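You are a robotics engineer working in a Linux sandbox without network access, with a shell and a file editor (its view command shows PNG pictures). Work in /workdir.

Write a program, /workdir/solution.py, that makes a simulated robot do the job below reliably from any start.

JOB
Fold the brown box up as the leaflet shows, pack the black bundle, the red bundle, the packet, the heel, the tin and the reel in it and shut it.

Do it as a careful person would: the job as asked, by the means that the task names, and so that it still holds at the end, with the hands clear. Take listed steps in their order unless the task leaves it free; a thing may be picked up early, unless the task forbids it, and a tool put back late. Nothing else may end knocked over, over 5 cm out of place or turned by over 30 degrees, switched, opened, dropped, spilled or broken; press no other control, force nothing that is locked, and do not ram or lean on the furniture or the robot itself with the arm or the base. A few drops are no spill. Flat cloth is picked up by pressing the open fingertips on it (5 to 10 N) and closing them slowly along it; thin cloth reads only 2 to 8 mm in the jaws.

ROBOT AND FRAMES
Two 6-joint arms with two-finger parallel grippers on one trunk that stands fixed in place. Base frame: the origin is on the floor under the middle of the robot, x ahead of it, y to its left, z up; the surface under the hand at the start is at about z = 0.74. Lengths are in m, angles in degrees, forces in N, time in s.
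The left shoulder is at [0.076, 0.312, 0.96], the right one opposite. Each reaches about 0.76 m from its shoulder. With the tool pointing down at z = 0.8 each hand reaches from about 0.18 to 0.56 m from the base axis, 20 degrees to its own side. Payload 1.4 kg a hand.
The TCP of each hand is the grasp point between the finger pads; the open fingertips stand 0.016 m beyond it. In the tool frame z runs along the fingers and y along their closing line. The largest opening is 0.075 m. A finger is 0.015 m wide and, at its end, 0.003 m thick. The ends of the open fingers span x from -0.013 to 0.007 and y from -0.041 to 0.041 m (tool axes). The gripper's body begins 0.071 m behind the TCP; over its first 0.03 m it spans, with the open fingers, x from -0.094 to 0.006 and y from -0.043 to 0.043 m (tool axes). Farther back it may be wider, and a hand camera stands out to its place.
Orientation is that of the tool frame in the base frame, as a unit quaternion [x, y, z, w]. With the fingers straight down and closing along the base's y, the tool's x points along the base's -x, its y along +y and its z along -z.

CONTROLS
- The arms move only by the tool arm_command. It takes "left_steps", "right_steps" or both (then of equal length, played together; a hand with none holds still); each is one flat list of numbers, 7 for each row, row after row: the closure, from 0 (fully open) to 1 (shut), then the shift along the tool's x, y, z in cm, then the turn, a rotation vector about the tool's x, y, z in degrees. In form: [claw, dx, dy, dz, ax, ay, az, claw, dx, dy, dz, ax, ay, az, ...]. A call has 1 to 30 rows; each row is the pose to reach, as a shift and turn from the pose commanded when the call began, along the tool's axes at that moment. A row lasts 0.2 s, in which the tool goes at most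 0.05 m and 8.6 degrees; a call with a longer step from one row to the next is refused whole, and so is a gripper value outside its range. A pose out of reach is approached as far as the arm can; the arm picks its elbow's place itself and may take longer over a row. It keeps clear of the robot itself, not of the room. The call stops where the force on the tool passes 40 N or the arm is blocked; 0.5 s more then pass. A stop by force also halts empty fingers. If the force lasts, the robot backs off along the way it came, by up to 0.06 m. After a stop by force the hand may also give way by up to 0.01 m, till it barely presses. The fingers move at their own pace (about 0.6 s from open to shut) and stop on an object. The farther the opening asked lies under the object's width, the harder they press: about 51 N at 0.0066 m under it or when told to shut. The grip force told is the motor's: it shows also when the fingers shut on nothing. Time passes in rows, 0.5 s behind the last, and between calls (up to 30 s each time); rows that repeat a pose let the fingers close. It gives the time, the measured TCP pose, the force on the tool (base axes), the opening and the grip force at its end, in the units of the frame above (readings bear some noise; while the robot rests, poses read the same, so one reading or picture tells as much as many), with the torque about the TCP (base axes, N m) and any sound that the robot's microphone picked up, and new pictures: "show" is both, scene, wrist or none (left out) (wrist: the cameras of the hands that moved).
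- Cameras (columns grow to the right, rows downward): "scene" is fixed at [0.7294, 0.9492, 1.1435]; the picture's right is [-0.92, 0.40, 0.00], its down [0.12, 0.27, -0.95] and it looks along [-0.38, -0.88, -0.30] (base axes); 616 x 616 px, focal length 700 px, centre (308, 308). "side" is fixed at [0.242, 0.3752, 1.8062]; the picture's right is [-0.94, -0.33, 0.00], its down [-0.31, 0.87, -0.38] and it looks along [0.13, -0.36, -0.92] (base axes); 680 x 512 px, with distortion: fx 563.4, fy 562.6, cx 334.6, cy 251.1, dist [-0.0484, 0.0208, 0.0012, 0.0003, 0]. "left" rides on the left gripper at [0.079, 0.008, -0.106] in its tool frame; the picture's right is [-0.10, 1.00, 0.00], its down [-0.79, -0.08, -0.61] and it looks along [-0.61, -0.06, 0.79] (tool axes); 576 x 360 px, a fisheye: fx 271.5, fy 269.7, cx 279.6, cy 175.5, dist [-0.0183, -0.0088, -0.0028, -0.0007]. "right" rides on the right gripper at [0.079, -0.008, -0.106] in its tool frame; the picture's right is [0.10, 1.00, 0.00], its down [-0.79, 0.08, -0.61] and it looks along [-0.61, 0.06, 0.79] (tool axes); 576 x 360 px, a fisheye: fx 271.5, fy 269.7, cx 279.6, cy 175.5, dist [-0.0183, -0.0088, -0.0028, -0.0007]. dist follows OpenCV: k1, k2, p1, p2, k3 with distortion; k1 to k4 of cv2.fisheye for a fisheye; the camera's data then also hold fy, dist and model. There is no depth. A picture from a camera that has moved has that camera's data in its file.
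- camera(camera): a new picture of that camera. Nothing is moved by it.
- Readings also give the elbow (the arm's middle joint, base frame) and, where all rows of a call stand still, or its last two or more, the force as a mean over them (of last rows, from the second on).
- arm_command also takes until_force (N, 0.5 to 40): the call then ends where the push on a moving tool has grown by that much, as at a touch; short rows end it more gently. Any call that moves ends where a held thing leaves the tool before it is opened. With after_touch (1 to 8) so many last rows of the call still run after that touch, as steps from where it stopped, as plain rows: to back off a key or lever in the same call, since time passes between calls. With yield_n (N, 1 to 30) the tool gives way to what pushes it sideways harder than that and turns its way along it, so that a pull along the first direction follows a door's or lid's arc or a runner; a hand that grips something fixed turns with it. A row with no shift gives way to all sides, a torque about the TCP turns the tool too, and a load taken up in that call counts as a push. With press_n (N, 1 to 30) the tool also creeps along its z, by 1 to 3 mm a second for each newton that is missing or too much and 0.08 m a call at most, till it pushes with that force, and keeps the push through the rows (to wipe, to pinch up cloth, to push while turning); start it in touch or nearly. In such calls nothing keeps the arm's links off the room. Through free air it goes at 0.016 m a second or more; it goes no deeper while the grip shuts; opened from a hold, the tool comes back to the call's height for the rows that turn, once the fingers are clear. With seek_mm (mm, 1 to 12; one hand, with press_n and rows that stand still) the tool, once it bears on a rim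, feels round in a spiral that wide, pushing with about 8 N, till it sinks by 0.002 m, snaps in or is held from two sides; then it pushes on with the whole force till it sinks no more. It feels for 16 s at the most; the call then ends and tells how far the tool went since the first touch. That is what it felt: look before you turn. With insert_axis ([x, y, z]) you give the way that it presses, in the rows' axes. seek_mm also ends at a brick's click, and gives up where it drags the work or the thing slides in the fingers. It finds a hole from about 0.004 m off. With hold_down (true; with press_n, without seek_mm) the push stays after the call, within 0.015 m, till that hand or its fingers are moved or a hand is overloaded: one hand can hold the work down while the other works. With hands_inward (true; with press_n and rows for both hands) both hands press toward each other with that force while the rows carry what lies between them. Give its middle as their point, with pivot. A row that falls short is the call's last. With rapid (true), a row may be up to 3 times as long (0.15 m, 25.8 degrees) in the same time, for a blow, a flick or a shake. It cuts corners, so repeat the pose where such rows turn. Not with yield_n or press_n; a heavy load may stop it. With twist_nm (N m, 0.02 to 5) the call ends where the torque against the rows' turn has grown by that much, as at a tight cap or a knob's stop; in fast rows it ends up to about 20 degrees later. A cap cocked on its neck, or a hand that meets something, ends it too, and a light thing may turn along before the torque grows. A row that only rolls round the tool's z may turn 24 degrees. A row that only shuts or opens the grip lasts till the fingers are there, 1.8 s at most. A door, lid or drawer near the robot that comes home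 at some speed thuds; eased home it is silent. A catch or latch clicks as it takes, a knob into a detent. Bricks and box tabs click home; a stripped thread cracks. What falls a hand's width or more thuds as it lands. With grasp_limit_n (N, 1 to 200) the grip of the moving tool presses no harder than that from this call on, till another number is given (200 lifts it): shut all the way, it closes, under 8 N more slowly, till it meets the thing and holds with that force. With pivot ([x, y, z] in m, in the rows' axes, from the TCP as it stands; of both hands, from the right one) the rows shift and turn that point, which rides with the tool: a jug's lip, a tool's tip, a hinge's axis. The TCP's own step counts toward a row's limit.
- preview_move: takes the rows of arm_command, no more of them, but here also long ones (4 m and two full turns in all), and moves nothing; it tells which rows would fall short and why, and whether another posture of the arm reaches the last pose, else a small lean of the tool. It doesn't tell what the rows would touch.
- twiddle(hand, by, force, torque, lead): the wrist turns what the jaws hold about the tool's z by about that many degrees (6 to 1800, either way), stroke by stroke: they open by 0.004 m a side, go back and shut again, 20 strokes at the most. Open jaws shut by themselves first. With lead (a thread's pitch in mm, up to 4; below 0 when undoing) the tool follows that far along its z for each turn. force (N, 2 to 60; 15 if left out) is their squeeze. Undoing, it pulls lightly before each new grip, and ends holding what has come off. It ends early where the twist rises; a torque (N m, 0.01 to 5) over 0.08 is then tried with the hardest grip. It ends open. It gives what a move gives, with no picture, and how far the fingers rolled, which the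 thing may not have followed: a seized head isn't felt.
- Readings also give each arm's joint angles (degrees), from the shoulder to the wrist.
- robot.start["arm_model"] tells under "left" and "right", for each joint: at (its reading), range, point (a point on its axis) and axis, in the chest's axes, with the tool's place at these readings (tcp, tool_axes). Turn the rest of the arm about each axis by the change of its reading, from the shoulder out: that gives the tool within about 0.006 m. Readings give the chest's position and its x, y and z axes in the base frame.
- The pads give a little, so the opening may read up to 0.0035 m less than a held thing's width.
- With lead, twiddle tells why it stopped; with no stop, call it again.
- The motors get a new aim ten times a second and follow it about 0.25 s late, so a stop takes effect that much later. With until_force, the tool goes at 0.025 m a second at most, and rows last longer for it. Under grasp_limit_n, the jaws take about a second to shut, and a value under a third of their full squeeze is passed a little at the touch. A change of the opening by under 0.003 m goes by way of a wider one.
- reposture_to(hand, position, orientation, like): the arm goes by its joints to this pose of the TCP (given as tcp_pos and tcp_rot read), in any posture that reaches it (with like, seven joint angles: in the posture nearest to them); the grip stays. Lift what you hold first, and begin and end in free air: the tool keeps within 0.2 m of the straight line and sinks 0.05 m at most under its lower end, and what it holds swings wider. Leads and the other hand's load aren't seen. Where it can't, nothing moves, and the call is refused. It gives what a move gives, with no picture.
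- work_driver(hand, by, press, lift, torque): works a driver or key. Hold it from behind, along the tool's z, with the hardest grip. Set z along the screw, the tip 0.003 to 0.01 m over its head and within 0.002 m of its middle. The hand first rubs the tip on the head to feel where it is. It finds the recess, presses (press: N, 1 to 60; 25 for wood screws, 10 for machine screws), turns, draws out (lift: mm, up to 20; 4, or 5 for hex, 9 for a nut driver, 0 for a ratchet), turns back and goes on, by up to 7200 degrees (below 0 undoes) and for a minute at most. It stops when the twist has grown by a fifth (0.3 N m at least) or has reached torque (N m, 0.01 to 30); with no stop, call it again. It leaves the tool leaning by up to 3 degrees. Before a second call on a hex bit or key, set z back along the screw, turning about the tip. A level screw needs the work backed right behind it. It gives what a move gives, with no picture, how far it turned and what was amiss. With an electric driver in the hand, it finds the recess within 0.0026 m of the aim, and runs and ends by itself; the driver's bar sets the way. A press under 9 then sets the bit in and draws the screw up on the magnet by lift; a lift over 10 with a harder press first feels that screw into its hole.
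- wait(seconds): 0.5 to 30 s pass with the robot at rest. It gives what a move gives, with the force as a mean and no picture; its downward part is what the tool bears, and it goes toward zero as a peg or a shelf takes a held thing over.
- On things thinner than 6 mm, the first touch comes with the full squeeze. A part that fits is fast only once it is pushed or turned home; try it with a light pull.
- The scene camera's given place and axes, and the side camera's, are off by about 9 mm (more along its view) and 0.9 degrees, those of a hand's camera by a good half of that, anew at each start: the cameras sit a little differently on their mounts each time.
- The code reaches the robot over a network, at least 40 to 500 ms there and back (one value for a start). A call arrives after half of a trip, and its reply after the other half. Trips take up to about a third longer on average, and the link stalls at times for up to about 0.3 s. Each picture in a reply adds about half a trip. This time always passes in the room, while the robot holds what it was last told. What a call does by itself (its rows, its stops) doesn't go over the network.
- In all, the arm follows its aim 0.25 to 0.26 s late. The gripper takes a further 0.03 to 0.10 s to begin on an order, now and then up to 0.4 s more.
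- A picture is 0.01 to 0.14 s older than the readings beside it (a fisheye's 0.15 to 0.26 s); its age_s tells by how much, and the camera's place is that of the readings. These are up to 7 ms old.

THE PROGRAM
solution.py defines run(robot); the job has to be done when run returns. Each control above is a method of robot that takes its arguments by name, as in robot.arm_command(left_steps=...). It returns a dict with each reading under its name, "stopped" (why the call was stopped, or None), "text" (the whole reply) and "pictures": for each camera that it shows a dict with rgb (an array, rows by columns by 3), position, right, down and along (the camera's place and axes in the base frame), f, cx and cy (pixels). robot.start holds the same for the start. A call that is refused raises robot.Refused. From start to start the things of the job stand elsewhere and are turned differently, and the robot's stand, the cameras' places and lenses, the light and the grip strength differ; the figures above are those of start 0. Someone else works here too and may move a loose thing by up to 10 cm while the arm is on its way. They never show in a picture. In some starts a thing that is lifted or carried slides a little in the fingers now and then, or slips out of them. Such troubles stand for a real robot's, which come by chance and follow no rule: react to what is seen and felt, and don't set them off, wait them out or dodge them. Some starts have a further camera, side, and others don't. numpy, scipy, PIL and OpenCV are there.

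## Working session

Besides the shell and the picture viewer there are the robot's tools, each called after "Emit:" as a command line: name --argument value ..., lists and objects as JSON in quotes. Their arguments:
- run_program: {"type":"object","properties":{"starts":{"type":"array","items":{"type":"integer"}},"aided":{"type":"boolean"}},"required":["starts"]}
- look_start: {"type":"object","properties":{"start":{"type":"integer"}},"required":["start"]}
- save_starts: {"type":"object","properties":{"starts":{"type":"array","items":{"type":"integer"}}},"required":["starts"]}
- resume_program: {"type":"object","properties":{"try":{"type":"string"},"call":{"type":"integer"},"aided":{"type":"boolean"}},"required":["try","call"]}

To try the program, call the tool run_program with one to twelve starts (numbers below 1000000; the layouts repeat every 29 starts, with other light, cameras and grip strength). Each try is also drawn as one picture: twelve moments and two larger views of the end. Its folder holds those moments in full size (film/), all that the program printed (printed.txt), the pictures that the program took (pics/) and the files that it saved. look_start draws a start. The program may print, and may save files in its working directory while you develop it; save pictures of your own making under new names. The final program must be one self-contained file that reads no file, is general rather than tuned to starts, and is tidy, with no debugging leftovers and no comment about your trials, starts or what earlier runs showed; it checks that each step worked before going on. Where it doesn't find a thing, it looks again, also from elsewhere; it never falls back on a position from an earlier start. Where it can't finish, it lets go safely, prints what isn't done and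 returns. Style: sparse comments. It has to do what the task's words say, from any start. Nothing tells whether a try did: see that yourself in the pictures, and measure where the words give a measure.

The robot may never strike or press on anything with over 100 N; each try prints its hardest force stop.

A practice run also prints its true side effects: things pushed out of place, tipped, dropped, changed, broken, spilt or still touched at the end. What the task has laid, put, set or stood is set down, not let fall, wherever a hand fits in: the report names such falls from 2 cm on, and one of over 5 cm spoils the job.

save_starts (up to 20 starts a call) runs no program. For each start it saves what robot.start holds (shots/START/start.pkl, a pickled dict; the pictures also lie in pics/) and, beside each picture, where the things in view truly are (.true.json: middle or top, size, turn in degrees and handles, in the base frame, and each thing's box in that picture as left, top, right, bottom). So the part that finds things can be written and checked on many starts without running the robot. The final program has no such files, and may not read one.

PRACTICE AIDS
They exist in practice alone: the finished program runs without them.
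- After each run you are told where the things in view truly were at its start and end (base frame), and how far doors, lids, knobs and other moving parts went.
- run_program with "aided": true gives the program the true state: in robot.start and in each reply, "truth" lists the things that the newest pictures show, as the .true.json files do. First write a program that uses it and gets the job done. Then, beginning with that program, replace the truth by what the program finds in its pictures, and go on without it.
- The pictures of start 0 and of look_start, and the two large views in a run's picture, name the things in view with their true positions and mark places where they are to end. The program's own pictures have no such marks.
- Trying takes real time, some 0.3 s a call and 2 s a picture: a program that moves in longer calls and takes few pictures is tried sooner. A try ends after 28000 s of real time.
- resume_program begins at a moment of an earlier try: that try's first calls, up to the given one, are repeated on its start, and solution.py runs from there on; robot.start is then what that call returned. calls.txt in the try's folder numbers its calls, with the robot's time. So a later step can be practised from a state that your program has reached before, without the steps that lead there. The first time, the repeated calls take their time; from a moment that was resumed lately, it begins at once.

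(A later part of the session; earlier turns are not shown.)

```bash
cd /workdir; wc -l src/*.py; cat src/i_pack.py
```

```text
   129 src/a_geometry.py
   119 src/b_camera.py
   287 src/c_arms.py
    58 src/d_box.py
   226 src/e_track.py
   170 src/f_things.py
   208 src/g_moves.py
   382 src/h_fold.py
   441 src/i_pack.py
   243 src/j_job.py
  2263 total


# ---- moving the things and the blank

GRASP = np.array([-1.0, 0.0, 14.5])
SLOTS = {name: pose([x, y, 3], rot(Z, toward)) for name, x, y, toward in (
    ("packet", -22, 70, 180), ("black bundle", 5, 17, 180), ("reel", 36, 72, 90),
    ("red bundle", 5, -36, 180), ("tin", 30, -71, -90), ("heel", -29, -67, -90))}
SNUG = 23                                               # the red bundle is slid this far left, to make room for the rest
TOO_TALL = 45
TRUNK = 175                                             # x of the trunk's front
# Rectangles of the box frame that the blank and the low grippers need: x from and to, half width.
BLANK = [(-183, 300, 102), (280, 320, 92), (-136, 134, 157), (100, 262, 145)]
FOLDED = [(-96, 250, 124)]
INSIDE = [(-62, 70, 95)]
NEEDED = [(-140, 150, 160), (-140, -100, 180), (-15, 55, 242), (70, 150, 180)]
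NEEDED_BY_TALL = [(-165, -105, 318), (-165, -25, 250), (-15, 105, 275)]


def beyond(rectangles, P):
    """How far points lie outside all of these rectangles; below zero inside."""
    x0, x1, half = np.array(rectangles, float).T
    d = np.stack([np.maximum(x0 - P[..., :1], P[..., :1] - x1), np.abs(P[..., 1:2]) - half])
    return (np.linalg.norm(np.maximum(d, 0), axis=0) + np.minimum(d.max(0), 0)).min(-1)


class Packer(Folder):
    def __init__(self, robot):
        super().__init__(robot)
        self.things, self.loose = dict(THINGS), list(SLOTS)
        self.places, self.packed = {}, {}               # poses of the loose things; of the packed ones in the box frame
        self.middle = self.edge = None

    def on_the_table(self, P, spare=0):
        x, y = P[..., 0], P[..., 1]
        return (x > TRUNK) & (x < self.edge + 620) & (np.abs(y - self.middle) < TABLE_HALF + spare)

    def locate(self, names, pictures, least=0.5, enough=0.5, near=None):
        """Notes where things lie. Other ways of lying are tried till one fits well `enough`; with zero, none are."""
        def allowed(p):
            return self.on_the_table(p, 110) if near is None else np.linalg.norm(p - near) < 130

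        for name in names:
            looks = LOOKS[name] if enough else [self.things[name]]
            if found := find_thing(looks, pictures, allowed, self.on_the_table, least, enough):
                self.places[name], self.things[name] = found

    def find(self, names, pictures=()):
        """Finds things, looking from more and more places, at last down into the box."""
        self.places.update(dict.fromkeys(names))
        self.locate(names, pictures)
        for poses in (SURVEY[1:], SEARCH + SURVEY):
            lost = [name for name in names if self.places[name] is None]
            if lost:
                self.park()
                self.locate(lost, self.survey(poses))
        for hand in HANDS:
            unsure = [name for name in names if self.places[name] is None or self.in_box(name) and self.hand_for(name) == hand]
            if unsure and self.walled():
                over = pose(self.box[:3, 3] - on_table(0, 0)[:3, 3]) @ self.over_table(hand, 30, 25, 150, 12, 0, 165)
                self.travel(hand, self.eased(hand, over), 75, height=170)
                self.locate(unsure, [self.picture(hand)], 0.35, 0.8)
                self.park(hand)

    def glance(self, hand, name, enough=0.8):
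        """Looks for a thing near its last place, if need be also from the side, and for its neighbours."""
        last, self.places[name] = self.places[name][:3, 3], None
        for aside in (False, True):
            if aside:
                self.go(hand, Step(self.eased(hand, pose([10, 45 * SIDE[hand], 15]) @ self.hands[hand].goal), pace=20))
            pictures = [self.picture(hand)]
            self.locate([n for n in self.loose if n != name and self.hand_for(n) == hand], pictures, 0.6, 0, last)
            self.locate([name], pictures, 0.35, enough, last)
            if self.places[name] is not None:
                return True
        return False

    def walled(self):
        return self.angles["front"] > 70

    def in_box(self, name):
        T = self.places[name]
        return T is not None and self.walled() and (np.abs(apply(inv(self.box), T[:3, 3])[:2]) < [76, 103]).all()

    def by_the_walls(self, name):
        return self.walled() and beyond(FOLDED, apply(inv(self.box), self.places[name][:3, 3])) < 15

    def stowed(self, name, slack=4):
        """Whether a thing lies low in the box, clear of the lid's flaps and of the places for the things still to come."""
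        if not self.in_box(name) or self.things[name].height > TOO_TALL:
            return False
        P = apply(inv(self.box) @ self.places[name], self.things[name].body)
        taken = [depth_in(THINGS[n].outline, apply(inv(SLOTS[n]), P)) for n in self.loose if n != name]
        return np.max([beyond(INSIDE, P), *taken]) < slack

    def hand_for(self, name):
        y = 0 if self.places[name] is None else self.places[name][1, 3] - self.box[1, 3]
        return "left" if (y if abs(y) > 110 else SLOTS[name][1, 3]) > 0 else "right"

    def radius(self, hand, P):
        return np.linalg.norm((P - self.hands[hand].arm.points[0])[..., :2], axis=-1)

    def room(self, name, P):
        """How far points keep from the other things and from the box. The flat blank may be overlapped a little."""
        places = self.places | {n: self.box @ T for n, T in self.packed.items()}
        others = [-depth_in(self.things[n].outline, apply(inv(T), P)) for n, T in places.items()
                  if n != name and T is not None]
        Q = apply(inv(self.box), P)
        box = -beyond(INSIDE, Q) if self.in_box(name) else beyond(FOLDED if self.walled() else BLANK, Q) + 16
        return np.min(others + [box, P[..., 0] - TRUNK - 8], 0)

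    def grasp(self, hand, name, T):
        """For a thing at T: the room that the jaws have, below zero if it can't be gripped, and the tool's heading."""
        thing, p = self.things[name], T[:3, 3]
        toward = heading(self.hands[hand].arm.points[0] - p)
        headings = [toward + wrap(heading(T[:3, 0]) - toward, 180)] if thing.period else \
            180 - SIDE[hand] * np.array([20, 45, 70, 0, 90, -25])
        options = [(min(10, self.room(name, apply(pose(p, rot(Z, a)), thing.jaws)).min()), a) for a in headings
                   if p[0] > np.interp(abs(wrap(a - 180)), [0, 30, 60, 90, 105], [292, 286, 254, 246, 266])
                   and 190 < self.radius(hand, p) < 478]
        return max(options, key=lambda option: option[0], default=(-20, None))

    def in_reach(self, hand, name):
        return self.places[name] is not None and self.grasp(hand, name, self.places[name])[0] > 0

    def remoteness(self, name):
        hand, T = self.hand_for(name), self.places[name]
        return np.inf if T is None else self.radius(hand, T[:3, 3]) + 1000 * (not self.in_reach(hand, name))

    def lane(self, name, shift):
        return apply(self.places[name], self.things[name].body) + np.linspace(0.2, 1, 17)[:, None, None] * shift

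    def drag_goal(self, hand, name):
        """The shift that brings a thing past its neighbours to where it can be gripped."""
        T = self.places[name]
        goals = np.array([(x, self.middle + y, TABLE) for x in range(270, 540, 12) for y in range(-294, 295, 12)])
        goals = goals[(self.radius(hand, goals) < 456) & (self.room(name, goals) > 20) & (goals[:, 0] > self.edge + 40)]

        def merit(goal):
            shift = goal - T[:3, 3]
            room = self.room(name, self.lane(name, shift))
            grip = min(self.grasp(hand, name, pose(shift + x * X) @ T)[0] for x in (-15, 0))
            return (min(room.min(), 20) + 0.3 * min(room[-1].min(), 35) + 2 * grip - 0.06 * np.linalg.norm(shift)
                    + min(TABLE_HALF - 45 - abs(goal[1] - self.middle), 0))

        if not len(goals):
            raise Failed(f"there is no room to move the {name}")
        return max(goals[np.argsort(np.linalg.norm(goals - T[:3, 3], axis=1))[:250]], key=merit) - T[:3, 3]

    def fingertip(self, hand, tip):
        """The pose for pressing on a point. It leans only about the closing line, which keeps the pads lowest."""
        out, far = unit((tip - self.hands[hand].arm.points[0]) * [1, 1, 0]), self.radius(hand, tip)
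        tilt = np.interp(far, [460, 555, 600, 640, 690], [0, 20, 30, 40, 50])
        tilt -= np.interp(tip[0] - TRUNK, [25, 65, 95, 155], [30, 15, 15, 0])
        beyond_middle = min(7 * ramp(far, 560, 660), 699 - far - (tip[2] - TABLE - 20) / 3)
        return tool(tip + out * beyond_middle, rot(np.cross(out, Z), tilt) @ -Z, -out)

    def drag(self, hand, name):
        """Draws a thing into reach: between the jaws if it fits them as it lies, else under the shut fingers."""
        H, top, clear = self.hands[hand], THINGS[name].height, 35 * self.by_the_walls(name)

        def across():
            T = self.places[name]
            side = self.fingertip(hand, T[:3, 3])[:3, 1]
            extent = (apply(T, self.things[name].body) - T[:3, 3]) @ side
            return T[:3, 3] + side * (extent.min() + extent.max()) / 2, side, np.ptp(extent)

        def at(lift, shift=0.0):
            return self.fingertip(hand, across()[0] + Z * (top + lift) + shift)

        self.travel(hand, at(35 + clear), 75, height=130)
        for _ in range(2):
            before = self.places[name], self.things[name]
            if not self.glance(hand, name):
                return
            moved = apart(before[0], self.places[name])[0] > 15 or before[1] is not self.things[name]
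            if moved and self.in_reach(hand, name) or self.stowed(name):
                return
            self.go(hand, Step(at(20 + max(clear, self.things[name].height - top)), pace=12))
            if not moved:
                break
        (middle, side, width), shift, done = across(), self.drag_goal(hand, name), 1
        if width < 63 and self.room(name, middle + np.outer([1, -1], side * (width / 2 + 8))).min() > -2:
            T = at(2 - top)
            shift *= min(1, 90 / np.linalg.norm(shift)) if T[2, 2] > -0.77 else 1     # the camera is low when leaning far
            self.go(hand, Step(None, min(75, width + 24), rows=2), Step(T, pace=6), Step(T, push=-2 * Z, rows=2))
            T = pose(Z * (H.T[2, 3] - T[2, 3] + 5)) @ T
            self.go(hand, Step(T, rows=2), Step(None, 0, rows=6), squeeze=25)
            self.check_grip(hand, 15, 70)
            self.go(hand, Step(pose(7 * Z) @ T, pace=4), Step(pose(shift + 7 * Z) @ T, pace=10),
                    Step(pose(shift) @ T, pace=4))
            self.attempt(hand, Step(H.T, rows=2), Step(None, min(75, H.gap + 20), rows=4), squeeze=200)
        else:
            self.go(hand, Step(None, 0, rows=4), Step(at(0), pace=5), Step(at(-1), push=-5 * Z, rows=2))
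            top = max(top, H.tip[2] - TABLE - 6)
            for done in np.linspace(0, 1, int(np.linalg.norm(shift) / 45) + 2):
                self.go(hand, Step(at(-1, done * shift), push=1.5 * min(1, 9 * done) * unit(shift) - 5 * Z, pace=10))
                if H.tip[2] < TABLE + top - 10:
                    break
        self.places[name] = pose(shift) @ self.places[name] if done == 1 else None
        self.let_up(hand, 55 + clear)

    def topple(self, hand, name):
        """Lays a thing flat that stands on its edge between the jaws, by a push high up toward the free side."""
        H, foot = self.hands[hand], self.places[name][:3, 3]

        def free(way):
            p = foot + 45 * way
            return min(self.room(name, p), TABLE_HALF - abs(p[1] - self.middle), p[0] - self.edge)

        way = max(H.goal[:3, 1], -H.goal[:3, 1], key=free)
        T = pose(29 * Z) @ H.goal
        self.go(hand, Step(None, 62, rows=5), Step(T, pace=8), Step(pose(48 * way) @ T, pace=5), squeeze=200)
        self.places[name] = pose(35 * way) @ self.places[name]

    def holds(self, hand):
        return self.hands[hand].gap > 18 and self.hands[hand].squeeze > 10

    def pick(self, hand, name, over):
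        """Grips a thing and lifts it by `over`; gives how high the fingertips are when it stands. If the grip fails or
        turns slack, the thing is put back and the answer is None."""
        H, width, boxed = self.hands[hand], THINGS[name].width, self.in_box(name)
        toward, hover = self.grasp(hand, name, self.places[name])[1], 55 + 35 * self.by_the_walls(name)

        def at(z):
            return tool(self.places[name][:3, 3] + z * Z, -Z, rot(Z, toward) @ X, GRASP)

        self.travel(hand, at(hover), min(75, width + 28), height=130)
        for _ in range(4):
            before = at(hover)
            if not self.glance(hand, name) or not self.in_reach(hand, name) or self.stowed(name):
                return None
            room, toward = self.grasp(hand, name, self.places[name])
            opening = min(75, self.things[name].width + 12 + 1.6 * room)
            self.go(hand, Step(at(hover), opening, pace=20))
            shift, turn = apart(before, at(hover))
            if shift < 8 and turn < 12:
                break
        self.go(hand, Step(at(2), pace=10), Step(at(0), push=-2 * Z, rows=2))
        felt = H.tip[2] - TABLE
        if felt < 12 + 18 * boxed:
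            self.go(hand, Step(at(felt + 4), rows=2), Step(None, 0, rows=6), squeeze=35)
            height = H.tip[2] - TABLE - felt
            if self.things[name].height > TOO_TALL:
                self.things[name] = THINGS[name]
            if 15 < H.gap < width - 15:
                self.topple(hand, name)
                return self.let_up(hand, 50)
            lifted = all(self.holds(hand) and self.attempt(hand, Step(at(felt + 4 + z), pace=9)) for z in (18, 40, over))
            if lifted and self.holds(hand):
                return height
            if H.gap > 18:
                self.attempt(hand, Step(at(felt + 4), pace=12))
            self.attempt(hand, Step(None, opening, rows=3), squeeze=200)
        self.let_up(hand, 50)
        return None

    def set_down(self, hand, name, target, height, over, slide):
        """Carries the held thing `over` mm above the table to target(hand), feels for a place where it stands, and
        slides it `slide` mm to the box's left."""
        H, goal, last = self.hands[hand], target(hand), (0, 0)

        def at(z, x=0, y=0):
            return tool(goal[:3, 3] + self.box[:3, :3] @ [x, y, height + z], -Z, goal[:3, 0], GRASP)

        self.travel(hand, at(over - 15), height=over + height + GRASP[2], pace=10)
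        if self.walled() and self.holds(hand):
            self.look(near=True)
            goal = target(hand)
        outward = 8 * np.sign(apply(inv(self.box), goal[:3, 3])[1])
        for x, y in ((0, 0), (0, outward), (0, -outward), (8, 0), (-8, 0), (0, 0)):
            self.check_grip(hand, 18, 65)
            clear = max(34, H.tip[2] - goal[2, 3] - height + 8)
            self.go(hand, Step(at(clear, *last), pace=8), Step(at(clear, x, y), pace=8), Step(at(28, x, y), pace=8),
                    Step(at(1, x, y), pace=5), Step(at(0, x, y), push=-1.5 * Z, rows=2))
            last = x, y
            if H.tip[2] < goal[2, 3] + height + 9 or not self.holds(hand):
                break
        if slide and self.holds(hand):
            self.go(hand, Step(at(4, x, y), rows=2), Step(at(4, x, slide), pace=4),
                    Step(at(0, x, slide), push=-1.5 * Z, rows=2))
        self.check_grip(hand, 18, 65)
        top = H.tip[2] - TABLE - height + THINGS[name].height
        self.attempt(hand, Step(H.T), Step(None, H.gap + 9, rows=3), squeeze=200)
        self.let_up(hand, over - 10)
        if top > 54:
            raise Failed(f"the {name} stands on something")
        return goal

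    def bring(self, name, target, over=48, slide=0):
        """Sets a thing down at target(hand), its foot there and the tool's x along that x; gives the hand or None."""
        for _ in range(8):
            try:
                if self.places[name] is None:
                    self.find([name])
                if self.places[name] is None or self.stowed(name):
                    break
                hand = self.hand_for(name)
                self.park(OTHER[hand])
                if self.by_the_walls(name):
                    self.look()
                if not self.in_reach(hand, name):
                    self.drag(hand, name)
                elif (height := self.pick(hand, name, over)) is not None:
                    self.places[name] = self.set_down(hand, name, target, height, over, slide)
                    return hand
            except Failed:
                self.recover()
                self.look()
                self.places[name] = None
        return None

    def recover(self):
        """Takes the load off both hands, sets down what they carry, opens them and draws them back."""
        for hand, H in self.hands.items():
            self.attempt(hand, Step(H.T, rows=2))
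        for hand, H in self.hands.items():
            for _ in range(30 * (H.claw > 0.9 and H.gap > 15)):
                if not self.attempt(hand, Step(pose(-6 * Z) @ H.goal, pace=3)) or H.T[2, 3] > H.goal[2, 3] + 6:
                    break
            if H.tip[2] < TABLE + 200 or H.claw > 0.9 and H.gap > 1:
                self.attempt(hand, Step(None, min(75, H.gap + 16) * (H.gap > 1), rows=3), squeeze=200)
                self.attempt(hand, Step(self.eased(hand, H.goal @ pose(-50 * Z)), pace=12))
        self.park()

    def at_home(self, within=(15, 5)):
        return np.less(apart(self.box, self.home), within).all()

    def hindrance(self, name, P, margin):
        """How deep outlines P reach into the room that sliding the blank home and folding it take."""
        needed = beyond(NEEDED + NEEDED_BY_TALL * (self.things[name].height > 25), apply(inv(self.home), P)).min(-1)
        swept = np.min([beyond(BLANK, apply(inv(blend(self.box, self.home, t)), P)).min(-1)
                        for t in np.linspace(0, 1, 6)], 0)
        near_edge = np.interp(P[..., 0].mean(-1) - self.edge, [100, 200], [1, 1 if self.at_home() else 0.08])
        return np.maximum(margin - needed, 0) + near_edge * np.maximum(margin - swept, 0)

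    def set_aside(self, name, cost):
        """Moves a thing that is in the way to where it is least so."""
        hand, thing = self.hand_for(name), self.things[name]
        rim = thing.body * [1, 1, 0]
        now = 0 if self.places[name] is None or self.in_box(name) else cost(name, apply(self.places[name], rim), 0)
        if now < 5:
            return
        spots = np.array([on_table(x, y, yaw) for x in np.arange(max(self.edge + 25, 260), 560, 10)
                          for y in self.middle + SIDE[hand] * np.arange(90, TABLE_HALF - 17, 7)
                          for yaw in (180 - 70 * SIDE[hand], 180)[:1 + (x > 298)]])
        P = np.array([apply(T, rim) for T in spots])
        jaws = np.array([apply(T, thing.jaws) for T in spots])
        room = np.minimum(self.room(name, P).min(1), self.room(name, jaws).min(1) + 5)
        reach = self.radius(hand, spots[:, :3, 3])
        free = (room > 22) & (reach > 205) & (reach < 465)
        far = np.abs(spots[:, :2, 3] - self.places[name][:2, 3]).sum(1)
        total = cost(name, P, 5) + 0.1 * np.maximum(45 - room, 0) + 0.005 * far
        total += 0.1 * np.maximum(np.abs(spots[:, 1, 3] - self.middle) - TABLE_HALF + 50, 0) + 1e3 * ~free
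        if total.min() < now:
            self.bring(name, lambda hand: spots[total.argmin()])

    def make_way(self, hand, name):
        """Clears the way along which a thing is to be drawn into reach."""
        lane = KDTree(self.lane(name, self.drag_goal(hand, name))[..., :2].reshape(-1, 2))
        for other in self.loose:
            if self.hand_for(other) == hand and self.in_reach(hand, other):
                self.set_aside(other, lambda _, P, margin: np.maximum(20 + 3 * margin - lane.query(P[..., :2])[0].min(-1), 0))

    def slide_blank(self):
        """Slides the flat blank home under the fingertips. The hand with the longer way presses harder."""
        def at(hand, box, z=0):
            return self.fingertip(hand, apply(box, MIRROR[hand] * [104, 131, z]))

        for hand in HANDS:
            self.travel(hand, at(hand, self.box, 40), 0)
        for _ in range(6):
            self.look()
            if self.at_home((7, 2)):
                break
            first = flat(self.box)
            ways = {h: apart(at(h, first), at(h, self.home))[0] for h in HANDS}
            longest = max(ways.values())
            stretch = min(longest, 90)
            path = [blend(first, self.home, t) for t in np.linspace(0, stretch / longest, int(stretch / 12) + 2)[1:]]
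            pushes = {h: -max(3, 11 * ways[h] / longest) * Z for h in HANDS}
            self.rig.move(**{h: [Step(at(h, first, 25), pace=12), Step(at(h, first, 1), pace=6),
                                 Step(at(h, first), push=pushes[h], rows=2)] for h in HANDS})
            for _ in range(4):
                self.rig.move(**{h: [Step(at(h, B), push=pushes[h]) for B in path] for h in HANDS})
                short = {h: (apply(at(h, path[-1]), TIP) - H.tip) * [1, 1, 0] for h, H in self.hands.items()}
                if max(map(np.linalg.norm, short.values())) < 3:
                    break
                for h, v in short.items():
                    pushes[h][:2] = np.clip(pushes[h] + 0.9 * v / self.hands[h].give(unit(v)), -7, 7)[:2]
                path = path[-1:] * 2
            self.box = path[-1]
            self.rig.move(**{h: [Step(push=-3 * Z, rows=2), Step(at(h, self.box, 40), pace=10)] for h in HANDS})

    def tidy(self, pictures=()):
        """Finds the loose things and sets aside those that are in the way."""
        self.find(self.loose, pictures)
        seen = [name for name in self.loose if self.places[name] is not None]
        for name in sorted(seen, key=lambda n: self.places[n][0, 3]):
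            self.set_aside(name, self.hindrance)
        self.park()
        self.look()

    def prepare(self):
        """Brings the blank square in front of the robot, and the things out of its way."""
        pictures = self.calibrate()
        self.edge = apply(self.box, [(-181, 100, 0), (-181, -100, 0), (-135, 145, 0), (-135, -145, 0)])[:, 0].min()
        self.middle = table_middle(pictures, apply(self.box, 70 * X)[1])
        self.home = on_table(np.clip(self.edge + 95, 355, 362), np.clip(self.middle, -30, 30))
        for _ in range(6):
            self.tidy(pictures)
            if self.at_home():
                return
            try:
                self.slide_blank()
            except Failed:
                self.recover()
            pictures = self.survey(SURVEY[1:])
            self.look()
        raise Failed("the blank could not be put in place")

    def tick_off(self, name):
        self.loose.remove(name)
        self.packed[name], self.places[name] = inv(self.box) @ self.places[name], None

    def pack(self, name):
        """Sets a thing in its place in the box, and again if it is then seen somewhere else."""
        hand, slide = self.hand_for(name), SNUG * (name == "red bundle")
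        if self.places[name] is not None and not self.in_box(name) and not self.in_reach(hand, name):
            self.make_way(hand, name)
        for _ in range(3):
            hand = self.bring(name, lambda hand: self.frame(hand) @ SLOTS[name], 80, slide)
            if not hand:
                break
            self.look()
            if not self.glance(hand, name, 0):
                self.places[name] = self.box @ pose(slide * Y) @ SLOTS[name]
            if self.stowed(name, 12):
                break
        if self.in_box(name):
            self.tick_off(name)
```

```bash
cd /workdir; cat src/f_things.py; cat src/j_job.py
```

```text
# ---- seeing the things to pack

def oblong(length, width):
    return np.array([(1, 1), (1, -1), (-1, -1), (-1, 1)]) * [length / 2, width / 2]


def arc(radius, first=0, last=340):
    a = np.radians(np.arange(first, last + 1, 20))
    return radius * np.c_[np.cos(a), -np.sin(a)]


def prism(outline, heights):
    return np.array([(*p, z) for p in outline for z in heights]).reshape(-1, 3)


def coloured(picture, hue, spread, least):
    stray = np.abs(wrap(picture.hue - hue))
    return ramp(stray, spread + 3, spread - 3) * ramp(picture.saturation, 0.85 * least, 1.15 * least)


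class Thing:
    """A thing's look: hue, its spread and the least saturation; the outline and heights of the coloured part; the turn
    after which it looks the same; a pale part on top. It is gripped across its y, where it is `width` wide."""

    def __init__(self, name, colour, outline, heights, width, period, patch=()):
        self.name, self.colour, rim = name, colour, between(np.r_[outline, outline[:1]], max(1, 24 // len(outline)))
        self.body, self.patch = prism(rim, heights[:2]), prism(patch, heights[1:])
        self.measure(outline, width, heights[-1], period)

    def measure(self, outline, width, height, period):
        self.outline, self.width, self.height, self.period = outline, width, height, period
        self.radius = np.linalg.norm(outline, axis=1).max()
        self.jaws = np.array([(x, s * (width / 2 + y), 0) for x in (-24, -14, -4, 7) for y in (3, 11) for s in (1, -1)])

    def tipped(self, R):
        """The same thing after it has fallen over by the rotation R."""
        other, solid = copy(self), prism(self.outline, (0, self.height)) @ R.T
        length, width, height = np.ptp(solid, axis=0).tolist()
        T = pose(-solid.min(0) - [length / 2, width / 2, 0], R)
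        other.body, other.patch = apply(T, self.body), apply(T, self.patch)
        other.measure(oblong(length, width), max(width, 0.75 * self.width), height, 360)
        return other

    def mask(self, picture):
        """From 0 to 1, how much each pixel has this thing's colour."""
        if self.colour:
            return coloured(picture, *self.colour)
        around = np.percentile(picture.light[::4, ::4][picture.free[::4, ::4] > 0], 75)
        return ramp(around - picture.light, 0.7, 1.0) * ramp(picture.saturation, 0.3, 0.22)

    def drawn(self, picture, T, corner, size):
        """The pixels of a window that the coloured part covers when the thing stands at T."""
        image, eye = np.zeros((2 * size[1], 2 * size[0]), np.uint8), apply(inv(T), picture.T[:3, 3])
        for points, value in ((self.body, 255), (self.patch, 0)):
            if len(points) and (eye - points.mean(0)) @ (points.mean(0) - self.body.mean(0)) >= 0:
                px = 2 * (picture.project(apply(T, points)) - corner) + 0.5
                cv2.fillConvexPoly(image, cv2.convexHull(np.int32(px * 16)), value, cv2.LINE_8, 4)
        return cv2.resize(image, tuple(size), interpolation=cv2.INTER_AREA) / np.float32(255)

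    def fit(self, picture, mask, strips, free, place):
        """Slides and turns the thing over its colour: its pose, how well the two overlap, how many pixels show."""
        reach = picture.project(np.c_[arc(self.radius + 35) + place, np.full(18, TABLE + self.height / 2)])
        corner = np.maximum(reach.min(0), 0).astype(int)
        size = np.minimum(reach.max(0), mask.shape[::-1]).astype(int) - corner
        if size.min() < 6:
            return None, 0, 0
        window = np.s_[corner[1]:corner[1] + size[1], corner[0]:corner[0] + size[0]]
        free = free[window]
        colour = np.maximum(mask[window], strips[window]) * free
        vote = 2.4 * colour - free

        def standing(v):
            return on_table(*v)

        def score(v):
            return (self.drawn(picture, standing(v), corner, size) * vote).sum()

        best, view = [], unit(place - picture.T[:2, 3])
        for yaw in np.arange(0, max(self.period, 1), 45):
            v = max((np.array([*place + ahead * view, yaw]) for ahead in range(0, 19, 3)), key=score)
            now = score(v)
            for step in (8, 4, 2, 1, 0.5):
                moves = step * np.diag([1, 1, 57 / self.radius])[:3 if self.period else 2]
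                for _ in range(6):
                    value, move = max(((score(v + m), m) for m in (*moves, *-moves)), key=lambda pair: pair[0])
                    if value <= now:
                        break
                    now, v = value, v + move
                if best and step == 4 and now < 0.8 * max(best)[0]:
                    break
            best.append((now, *v))
        T = standing(max(best)[1:])
        drawn = self.drawn(picture, T, corner, size)
        near = cv2.dilate(drawn, np.ones((int(size.min() / 5) | 1,) * 2))
        shown = (drawn * free).sum()
        overlap = (drawn * colour).sum() / (shown + ((near - drawn) * colour).sum() + 1)
        if "bundle" in self.name:
            overlap *= ramp(min((drawn * part[window]).sum() for part in (mask, strips * (1 - mask))) / (shown + 1), 0, 0.06)
        return T, overlap, shown * ramp(shown / (drawn.sum() + 1), 0.3, 1)

    def find(self, picture, allowed, on_top):
        """Where the thing may be in a picture: pose, overlap and pixels for each blob of its colour and size."""
        mask, free = self.mask(picture), picture.free
        if not self.colour:                             # what is dark beyond the table tells little
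            pixels = np.indices(free.shape[::-1]).T[2::4, 2::4]
            off = cv2.resize(np.float32(~on_top(picture.on_level(pixels, TABLE + 10))), free.shape[::-1])
            free = free * (1 - 0.75 * off * (mask > 0.2))
        strips = coloured(picture, *PINK) * ramp(picture.saturation, 0.45, 0.35) * ("bundle" in self.name)
        blobs = cv2.morphologyEx(np.uint8(np.maximum(mask, strips) * free > 0.5), cv2.MORPH_CLOSE, np.ones((7, 7)))
        count, labels, stats, middles = cv2.connectedComponentsWithStats(blobs)
        own, pink = (np.bincount(labels.ravel(), part.ravel()) / (stats[:, 4] + 1) for part in (mask, strips))
        likely = (np.arange(count) > 0) & (own > 0.2) & (pink >= 0.03 * ("bundle" in self.name))
        out = []
        for area, middle in zip(stats[likely, 4], middles[likely]):
            p = picture.on_level(middle, TABLE + 0.7 * self.height)
            usual = (self.radius * picture.f[0] / np.linalg.norm(p - picture.T[:3, 3])) ** 2
            if area > 30 and 0.1 < area / usual < 7 and allowed(p):
                out.append(self.fit(picture, mask, strips, free, p[:2]))
        return [(T, overlap, pixels) for T, overlap, pixels in out if overlap > 0.3 and allowed(T[:3, 3])]


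TABLE_HALF = 320
PINK = (-12, 20, 0.12)
BUNDLE = mirrored([(-51, 10), (33, 16.5), (53, 16.5)])
THINGS = {thing.name: thing for thing in (
    Thing("black bundle", None, BUNDLE, (1, 19), 31.5, 360),
    Thing("red bundle", (8, 25, 0.45), BUNDLE, (1, 19), 31.5, 360),
    Thing("packet", (-148, 28, 0.25), oblong(58, 40), (0, 22), 40, 180, oblong(47, 27)),
    Thing("heel", (-50, 14, 0.44), np.r_[arc(25, 90, 270) - [1, 0], [(26, 24), (26, -24)]], (0, 22), 48, 360),
    Thing("tin", (-78, 14, 0.55), arc(24), (12, 20), 46, 0),
    Thing("reel", (137, 28, 0.35), arc(16), (2, 28, 30), 33, 0, arc(17.5)))}
TIN_UPSIDE_DOWN = Thing("tin", (-78, 14, 0.37), arc(24), (0, 8, 20), 46, 0, arc(23))
FALLEN = [TIN_UPSIDE_DOWN, TIN_UPSIDE_DOWN.tipped(rot(X, 90)), THINGS["reel"].tipped(rot(Y, 90)),
          THINGS["packet"].tipped(rot(X, 180)), THINGS["heel"].tipped(rot(Z, 90) @ rot(Y, 90)),
          *(THINGS[name].tipped(rot(X, 90)) for name in ("black bundle", "red bundle", "packet", "heel"))]
LOOKS = {name: [thing for thing in (*THINGS.values(), *FALLEN) if thing.name == name] for name in THINGS}


def find_thing(looks, pictures, allowed, on_top, least, enough):
    """The pose and the way of lying that most of the pictures agree on, or None."""
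    found = []
    for thing in looks:
        if not any(overlap > enough for _, _, overlap, _ in found):
            found += [(T, thing, overlap - 0.06 * (thing in FALLEN), pixels) for picture in pictures
                      for T, overlap, pixels in thing.find(picture, allowed, on_top) if overlap > least and pixels > 20]
    if not found:
        return None
    weights = np.array([overlap ** 4 * np.sqrt(pixels) for _, _, overlap, pixels in found])
    places = np.array([T[:3, 3] for T, *_ in found])
    return found[np.argmax((np.linalg.norm(places - places[:, None], axis=2) < 25) @ weights + weights)][:2]


def table_middle(pictures, near):
    """The y of the table's middle, from the straight edges at its two sides."""
    ys = np.arange(-160, 161, 2.0) + near
    lines = np.stack(np.meshgrid(np.arange(260, 620, 8), ys, TABLE), -1)[:, :, 0]

    def edge(side):
        hits, seen = 0, 20
        for picture in pictures:
            layers = np.dstack([picture.free, picture.light, picture.saturation])
            inner, outer = (sample(layers, picture.project(lines + side * (TABLE_HALF + y) * Y)) for y in (-7, 7))
            shown, change = inner[..., 0] * outer[..., 0], np.abs(inner - outer) @ [0, 1, 3]
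            hits += (shown * ramp(change, 0.08, 0.25) * ramp(inner[..., 2], 0.16, 0.08)).sum(1)
            seen += shown.sum(1)
        return hits / seen

    return ys[np.argmax(edge(1) + edge(-1))]


# ---- shutting the lid, and the job as a whole

LID_LEANS = leans((48, -8, 52, 180), (90, -10, 45, 180), (115, -6, 44, 170), (150, -8, 32, 110), (180, -5, 25, 100))


class Job(Packer):
    def __init__(self, robot):
        super().__init__(robot)
        self.load = dict.fromkeys(HANDS, 0.0)
        self.left_to_do = ["fold the box", "pack the things", "shut the lid"]

    def follow(self, **legs):
        """One short move of each hand named. A hand that falls short along its way leans harder the next time."""
        for hand, (_, _, bounds, _) in legs.items():
            self.load[hand] = np.clip(self.load[hand], *bounds)
        try:
            self.rig.move(**{h: [Step(T, 0, way * self.load[h] + drag, pace=8, rows=2)]
                             for h, (T, way, _, drag) in legs.items()})
        except Stopped:
            self.load = {h: load / 2 for h, load in self.load.items()}
            return
        for hand, (T, way, bounds, _) in legs.items():
            H = self.hands[hand]
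            self.load[hand] = np.clip(self.load[hand] + 0.7 * ((apply(T, TIP) - H.tip) @ way) / H.give(way), *bounds)

    def on_lid(self, back, lid, bounds=(0, 6), drag=1.0, away=0.0):
        """The left fingers push near the lid's crease, so that the back wall rises before the lid comes down."""
        spot = [np.interp(back + lid, [40, 100, 130], values) for values in ([200, 190, 173], [80, 55, 45])]
        T, normal = self.against("left", "lid", dict(back=back, lid=lid), spot, *LID_LEANS(back + lid), away)
        return T, normal, bounds, np.cross(normal, self.box[:3, 1]) * drag

    def in_front(self, x, z, most=7.0, y=-38, forward=21):
        return self.at("right", [x, y, z], *lean(forward, 15, 90)), self.box[:3, 0], (0, most), 0 * Z

    def on_flap(self, swing, flap, out=32.0, away=0.0):
        """The right fingertips `out` mm from the flap's crease. They push toward the lid's crease, so the lid stays up."""
        back = np.clip(self.angles["back"], 82, 90)
        T = self.against("right", "flap", dict(back=back, lid=swing - back, flap=flap), (277 + out, -38),
                         *lean(29, 15, 90), away)[0]
        return T, unit(apply(self.frame("right"), [80, 38, 55]) - apply(T, TIP)), (0, 0 if away else 7), 0 * Z

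    def swing(self):
        """How far the lid has turned from lying open; 180 when it is shut."""
        return self.angles["back"] + self.angles["lid"]

    def lower_lid(self):
        """Pushes the lid over till the wings are inside, with the right fingers before the box as a stop."""
        back, lid = self.angles["back"], self.angles["lid"]
        self.travel("right", self.in_front(-98, 85)[0], 0)
        self.travel("left", self.on_lid(back, lid, away=12)[0] @ pose(-58 * Z), 0, height=150)
        self.aim()
        self.rig.move(left=[Step(self.on_lid(back, lid, away=12)[0], pace=12)],
                      right=[Step(self.in_front(-92, 35)[0], pace=12)])
        self.load.update(left=0.5, right=0.0)
        keys = [(60, max(lid, 20) + 5, 0), (90, max(lid + 10, 33), 0), (93, 50, 0.5), (94, 57, 1)]
        keys = [(back, lid, 0)] + [key for key in keys[:-1] if key[0] + key[1] > back + lid + 8] + keys[-1:]
        for back, lid, drag in between(keys, 4):
            self.follow(left=self.on_lid(back, lid, drag=drag), right=self.in_front(-84, 35))
        for x, z in ((-104, 45), (-108, 104)):
            self.follow(left=self.on_lid(90, 59), right=self.in_front(x, z, 0))
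        self.expect(3, dict(back=88))
        self.expect(8, dict(lid=63))

    def bend_flap(self):
        """Bends the flap till it will clear the front wall; how far from its crease the fingertips are, or None."""
        self.aim(scan=["flap"])
        for i in range(6):
            swing = self.swing()
            if not 138 < swing < 165:
                raise Failed("the lid is not where the flap can be tucked")
            self.follow(left=self.on_lid(90, 60), right=self.on_flap(swing, self.angles["flap"], away=8))
            self.aim()
            if i and abs(self.swing() - swing) < 2 and swing > 149.5:
                break
        swing, first, load = self.swing(), self.angles["flap"], self.load["left"]
        for t in (0, 0.25, 0.5, 0.75, 1, 1):
            self.follow(left=self.on_lid(90, swing - 90, (load + 1.5 * t, 8)),
                        right=self.on_flap(swing - t, first + (108 - first) * t))
        self.expect(4, dict(back=89, lid=swing - 89))
        self.expect(3, dict(flap=102))
        self.aim()
        along, _, across = apply(inv(frames(self.angles)["lid"]), MIRROR["right"] * self.where("right")) - 277 * X
        if along < 3 and 15 < across < 40 and self.swing() < 162:
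            return np.hypot(along, across)
        for x in (-80, -108):
            self.follow(left=self.on_lid(90, 59, (0, load)), right=self.in_front(x, 104, 0))
        self.expect(15, dict(flap=78))

    def tuck_flap(self):
        """Lowers the lid and goes down with its flap behind the front wall."""
        self.stand(self.loading("right"), (15, 6))
        self.lower_lid()
        out = self.bend_flap() or self.bend_flap() or self.bend_flap()
        if not out:
            raise Failed("the flap could not be bent")
        bounds, last = (self.load["left"], 10), 180 - np.degrees(np.arcsin((out + 1) / 148.7))
        for swing in np.linspace(self.swing(), last, 8)[1:]:
            self.follow(left=self.on_lid(90, swing - 89, bounds), right=self.on_flap(swing, 110, out))
        self.follow(left=self.on_lid(90, last - 87, bounds), right=self.on_flap(last + 1, 110, out))
        for lid, x, z in ((82, -80, 56), (86, -100, 88), (89, -100, 88)):
            self.follow(left=self.on_lid(90, lid, bounds, 1.5), right=self.in_front(x, z, 0))
        self.expect(3, dict(back=89))
        self.expect(8, dict(lid=86))
        self.expect(1, dict(flap=90))
        self.aim()

    def press_lid(self, low):
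        """Presses the lid's front edge down to this height, and gives it time to spring back."""
        self.travel("right", self.in_front(-56, 88)[0], 0, height=90)
        self.load["right"] = 0
        for z in (68, 56, low, low, low):
            self.follow(right=(self.in_front(-56, z)[0], -Z, (0, 12), 0 * Z))
        self.park("left")
        self.rig.wait(20)
        self.let_up("right", 60)
        self.rig.wait(20)
        self.expect(5, dict(back=89, lid=91))

    def ensure(self, what, done, act, *hinges):
        """Repeats an action till the pictures show that it has worked."""
        for again in range(4):
            if done():
                return
            try:
                if again and self.loose:
                    self.tidy()
                act()
            except Failed:
                self.recover()
                self.expect(25, {n: self.angles[n] for n in hinges})
            self.park()
            self.look(scan=hinges)
        if not done():
            raise Failed(what)

    def stand(self, target, within=(12, 5)):
        """Slides the box to a place, by the best hold that it offers."""
        def slide():
            raised = [hand for hand in HANDS if self.angles[hand + " side"] > 55]
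            if not raised:
                return self.slide_blank()
            hand = max(raised, key=lambda h: min(apply(B, MIRROR[h] * [-76, 200, 0])[0] for B in (self.box, target)))
            self.park(OTHER[hand])
            if self.latched() and apply(self.box, MIRROR[hand] * [-76, 130, 0])[0] > 240:
                self.take_front(hand, 31)
            else:
                self.take_wall(hand)
            self.shift_box(hand, target)
            self.let_go(hand, 40)

        self.ensure("the box could not be moved", lambda: np.less(apart(self.box, target), within).all(), slide)

    def latched(self):
        return self.rig.clicks >= 2 and self.walled()

    def fold_side(self, hand):
        def act():
            self.stand(self.home, (22, 7))
            self.side_up(hand)

        self.ensure(f"the {hand} side is not up", lambda: self.angles[hand + " side"] > 68, act, hand + " side")

    def fold_ears(self):
        for hand in HANDS[::-1]:
            def act():
                self.stand(self.home, (22, 7))
                self.ears_in(hand)

            self.ensure(f"the {hand} ears are not in", lambda: not self.ears_out(hand), act,
                        *(f"{hand} {which} ear" for which in self.ears_out(hand)))

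    def fold_flap(self):
        self.ensure("the flap is not in", lambda: self.angles["flap"] > 55, self.flap_in, "back", "lid", "flap")

    def fold(self):
        def front():
            self.fold_ears()
            self.stand(self.home, (22, 7))
            self.front_up()

        def wing(hand):
            self.fold_ears()
            self.wing_in(hand)

        for hand in HANDS:
            self.fold_side(hand)
        self.fold_ears()
        self.ensure("the front wall is not locked", self.latched, front, "front")
        self.expect(1, dict(front=90, top=82, inner=98))
        for hand in HANDS[::-1]:
            self.ensure(f"the {hand} wing is not in", lambda: self.angles[hand + " wing"] > 80, lambda: wing(hand),
                        "back", "lid", hand + " wing")
        self.fold_flap()

    def fill(self):
        """Packs from left to right. Of one side's things the near ones go first, as the far ones are drawn past them."""
        for _ in range(3):
            for hand in HANDS:
                own = [name for name in self.loose if SLOTS[name][1, 3] * SIDE[hand] > 0]
                while own:
                    self.stand(self.loading(hand), (25, 10))
                    own.sort(key=lambda name: (name != "red bundle", self.remoteness(name)))
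                    self.pack(own.pop(0))
                self.park()
            self.look()
            self.find(self.loose, self.survey(SURVEY[1:]) if self.loose else ())
            for name in list(filter(self.in_box, self.loose)):
                self.tick_off(name)
            if not self.loose:
                return
        if any(T is not None for T in self.places.values()):
            raise Failed(f"these are not in the box: {', '.join(self.loose)}")

    def close(self):
        heights = iter((50, 45, 44, 44))

        def shut():
            if self.swing() < 168:
                self.expect(15, dict(flap=72))
                self.look(scan=["flap"])
                self.fold_flap()
                self.tuck_flap()
            if self.swing() >= 168:
                self.press_lid(next(heights))

        self.ensure("the lid does not stay shut", lambda: self.swing() > 177.5 and self.match > 0.8, shut, "back", "lid")


def run(robot):
    job = Job(robot)
    try:
        job.prepare()
        for stage in (job.fold, job.fill, job.close):
            stage()
            job.left_to_do.pop(0)
        print(f"The box is shut, but I lost sight of: {', '.join(job.loose)}." if job.loose else
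              "The box is folded, packed and shut.")
    except Exception as problem:
        print(f"Stopped, because {problem}. Not done: {', '.join(job.left_to_do)}.")
        with suppress(Failed):
            job.recover()
```

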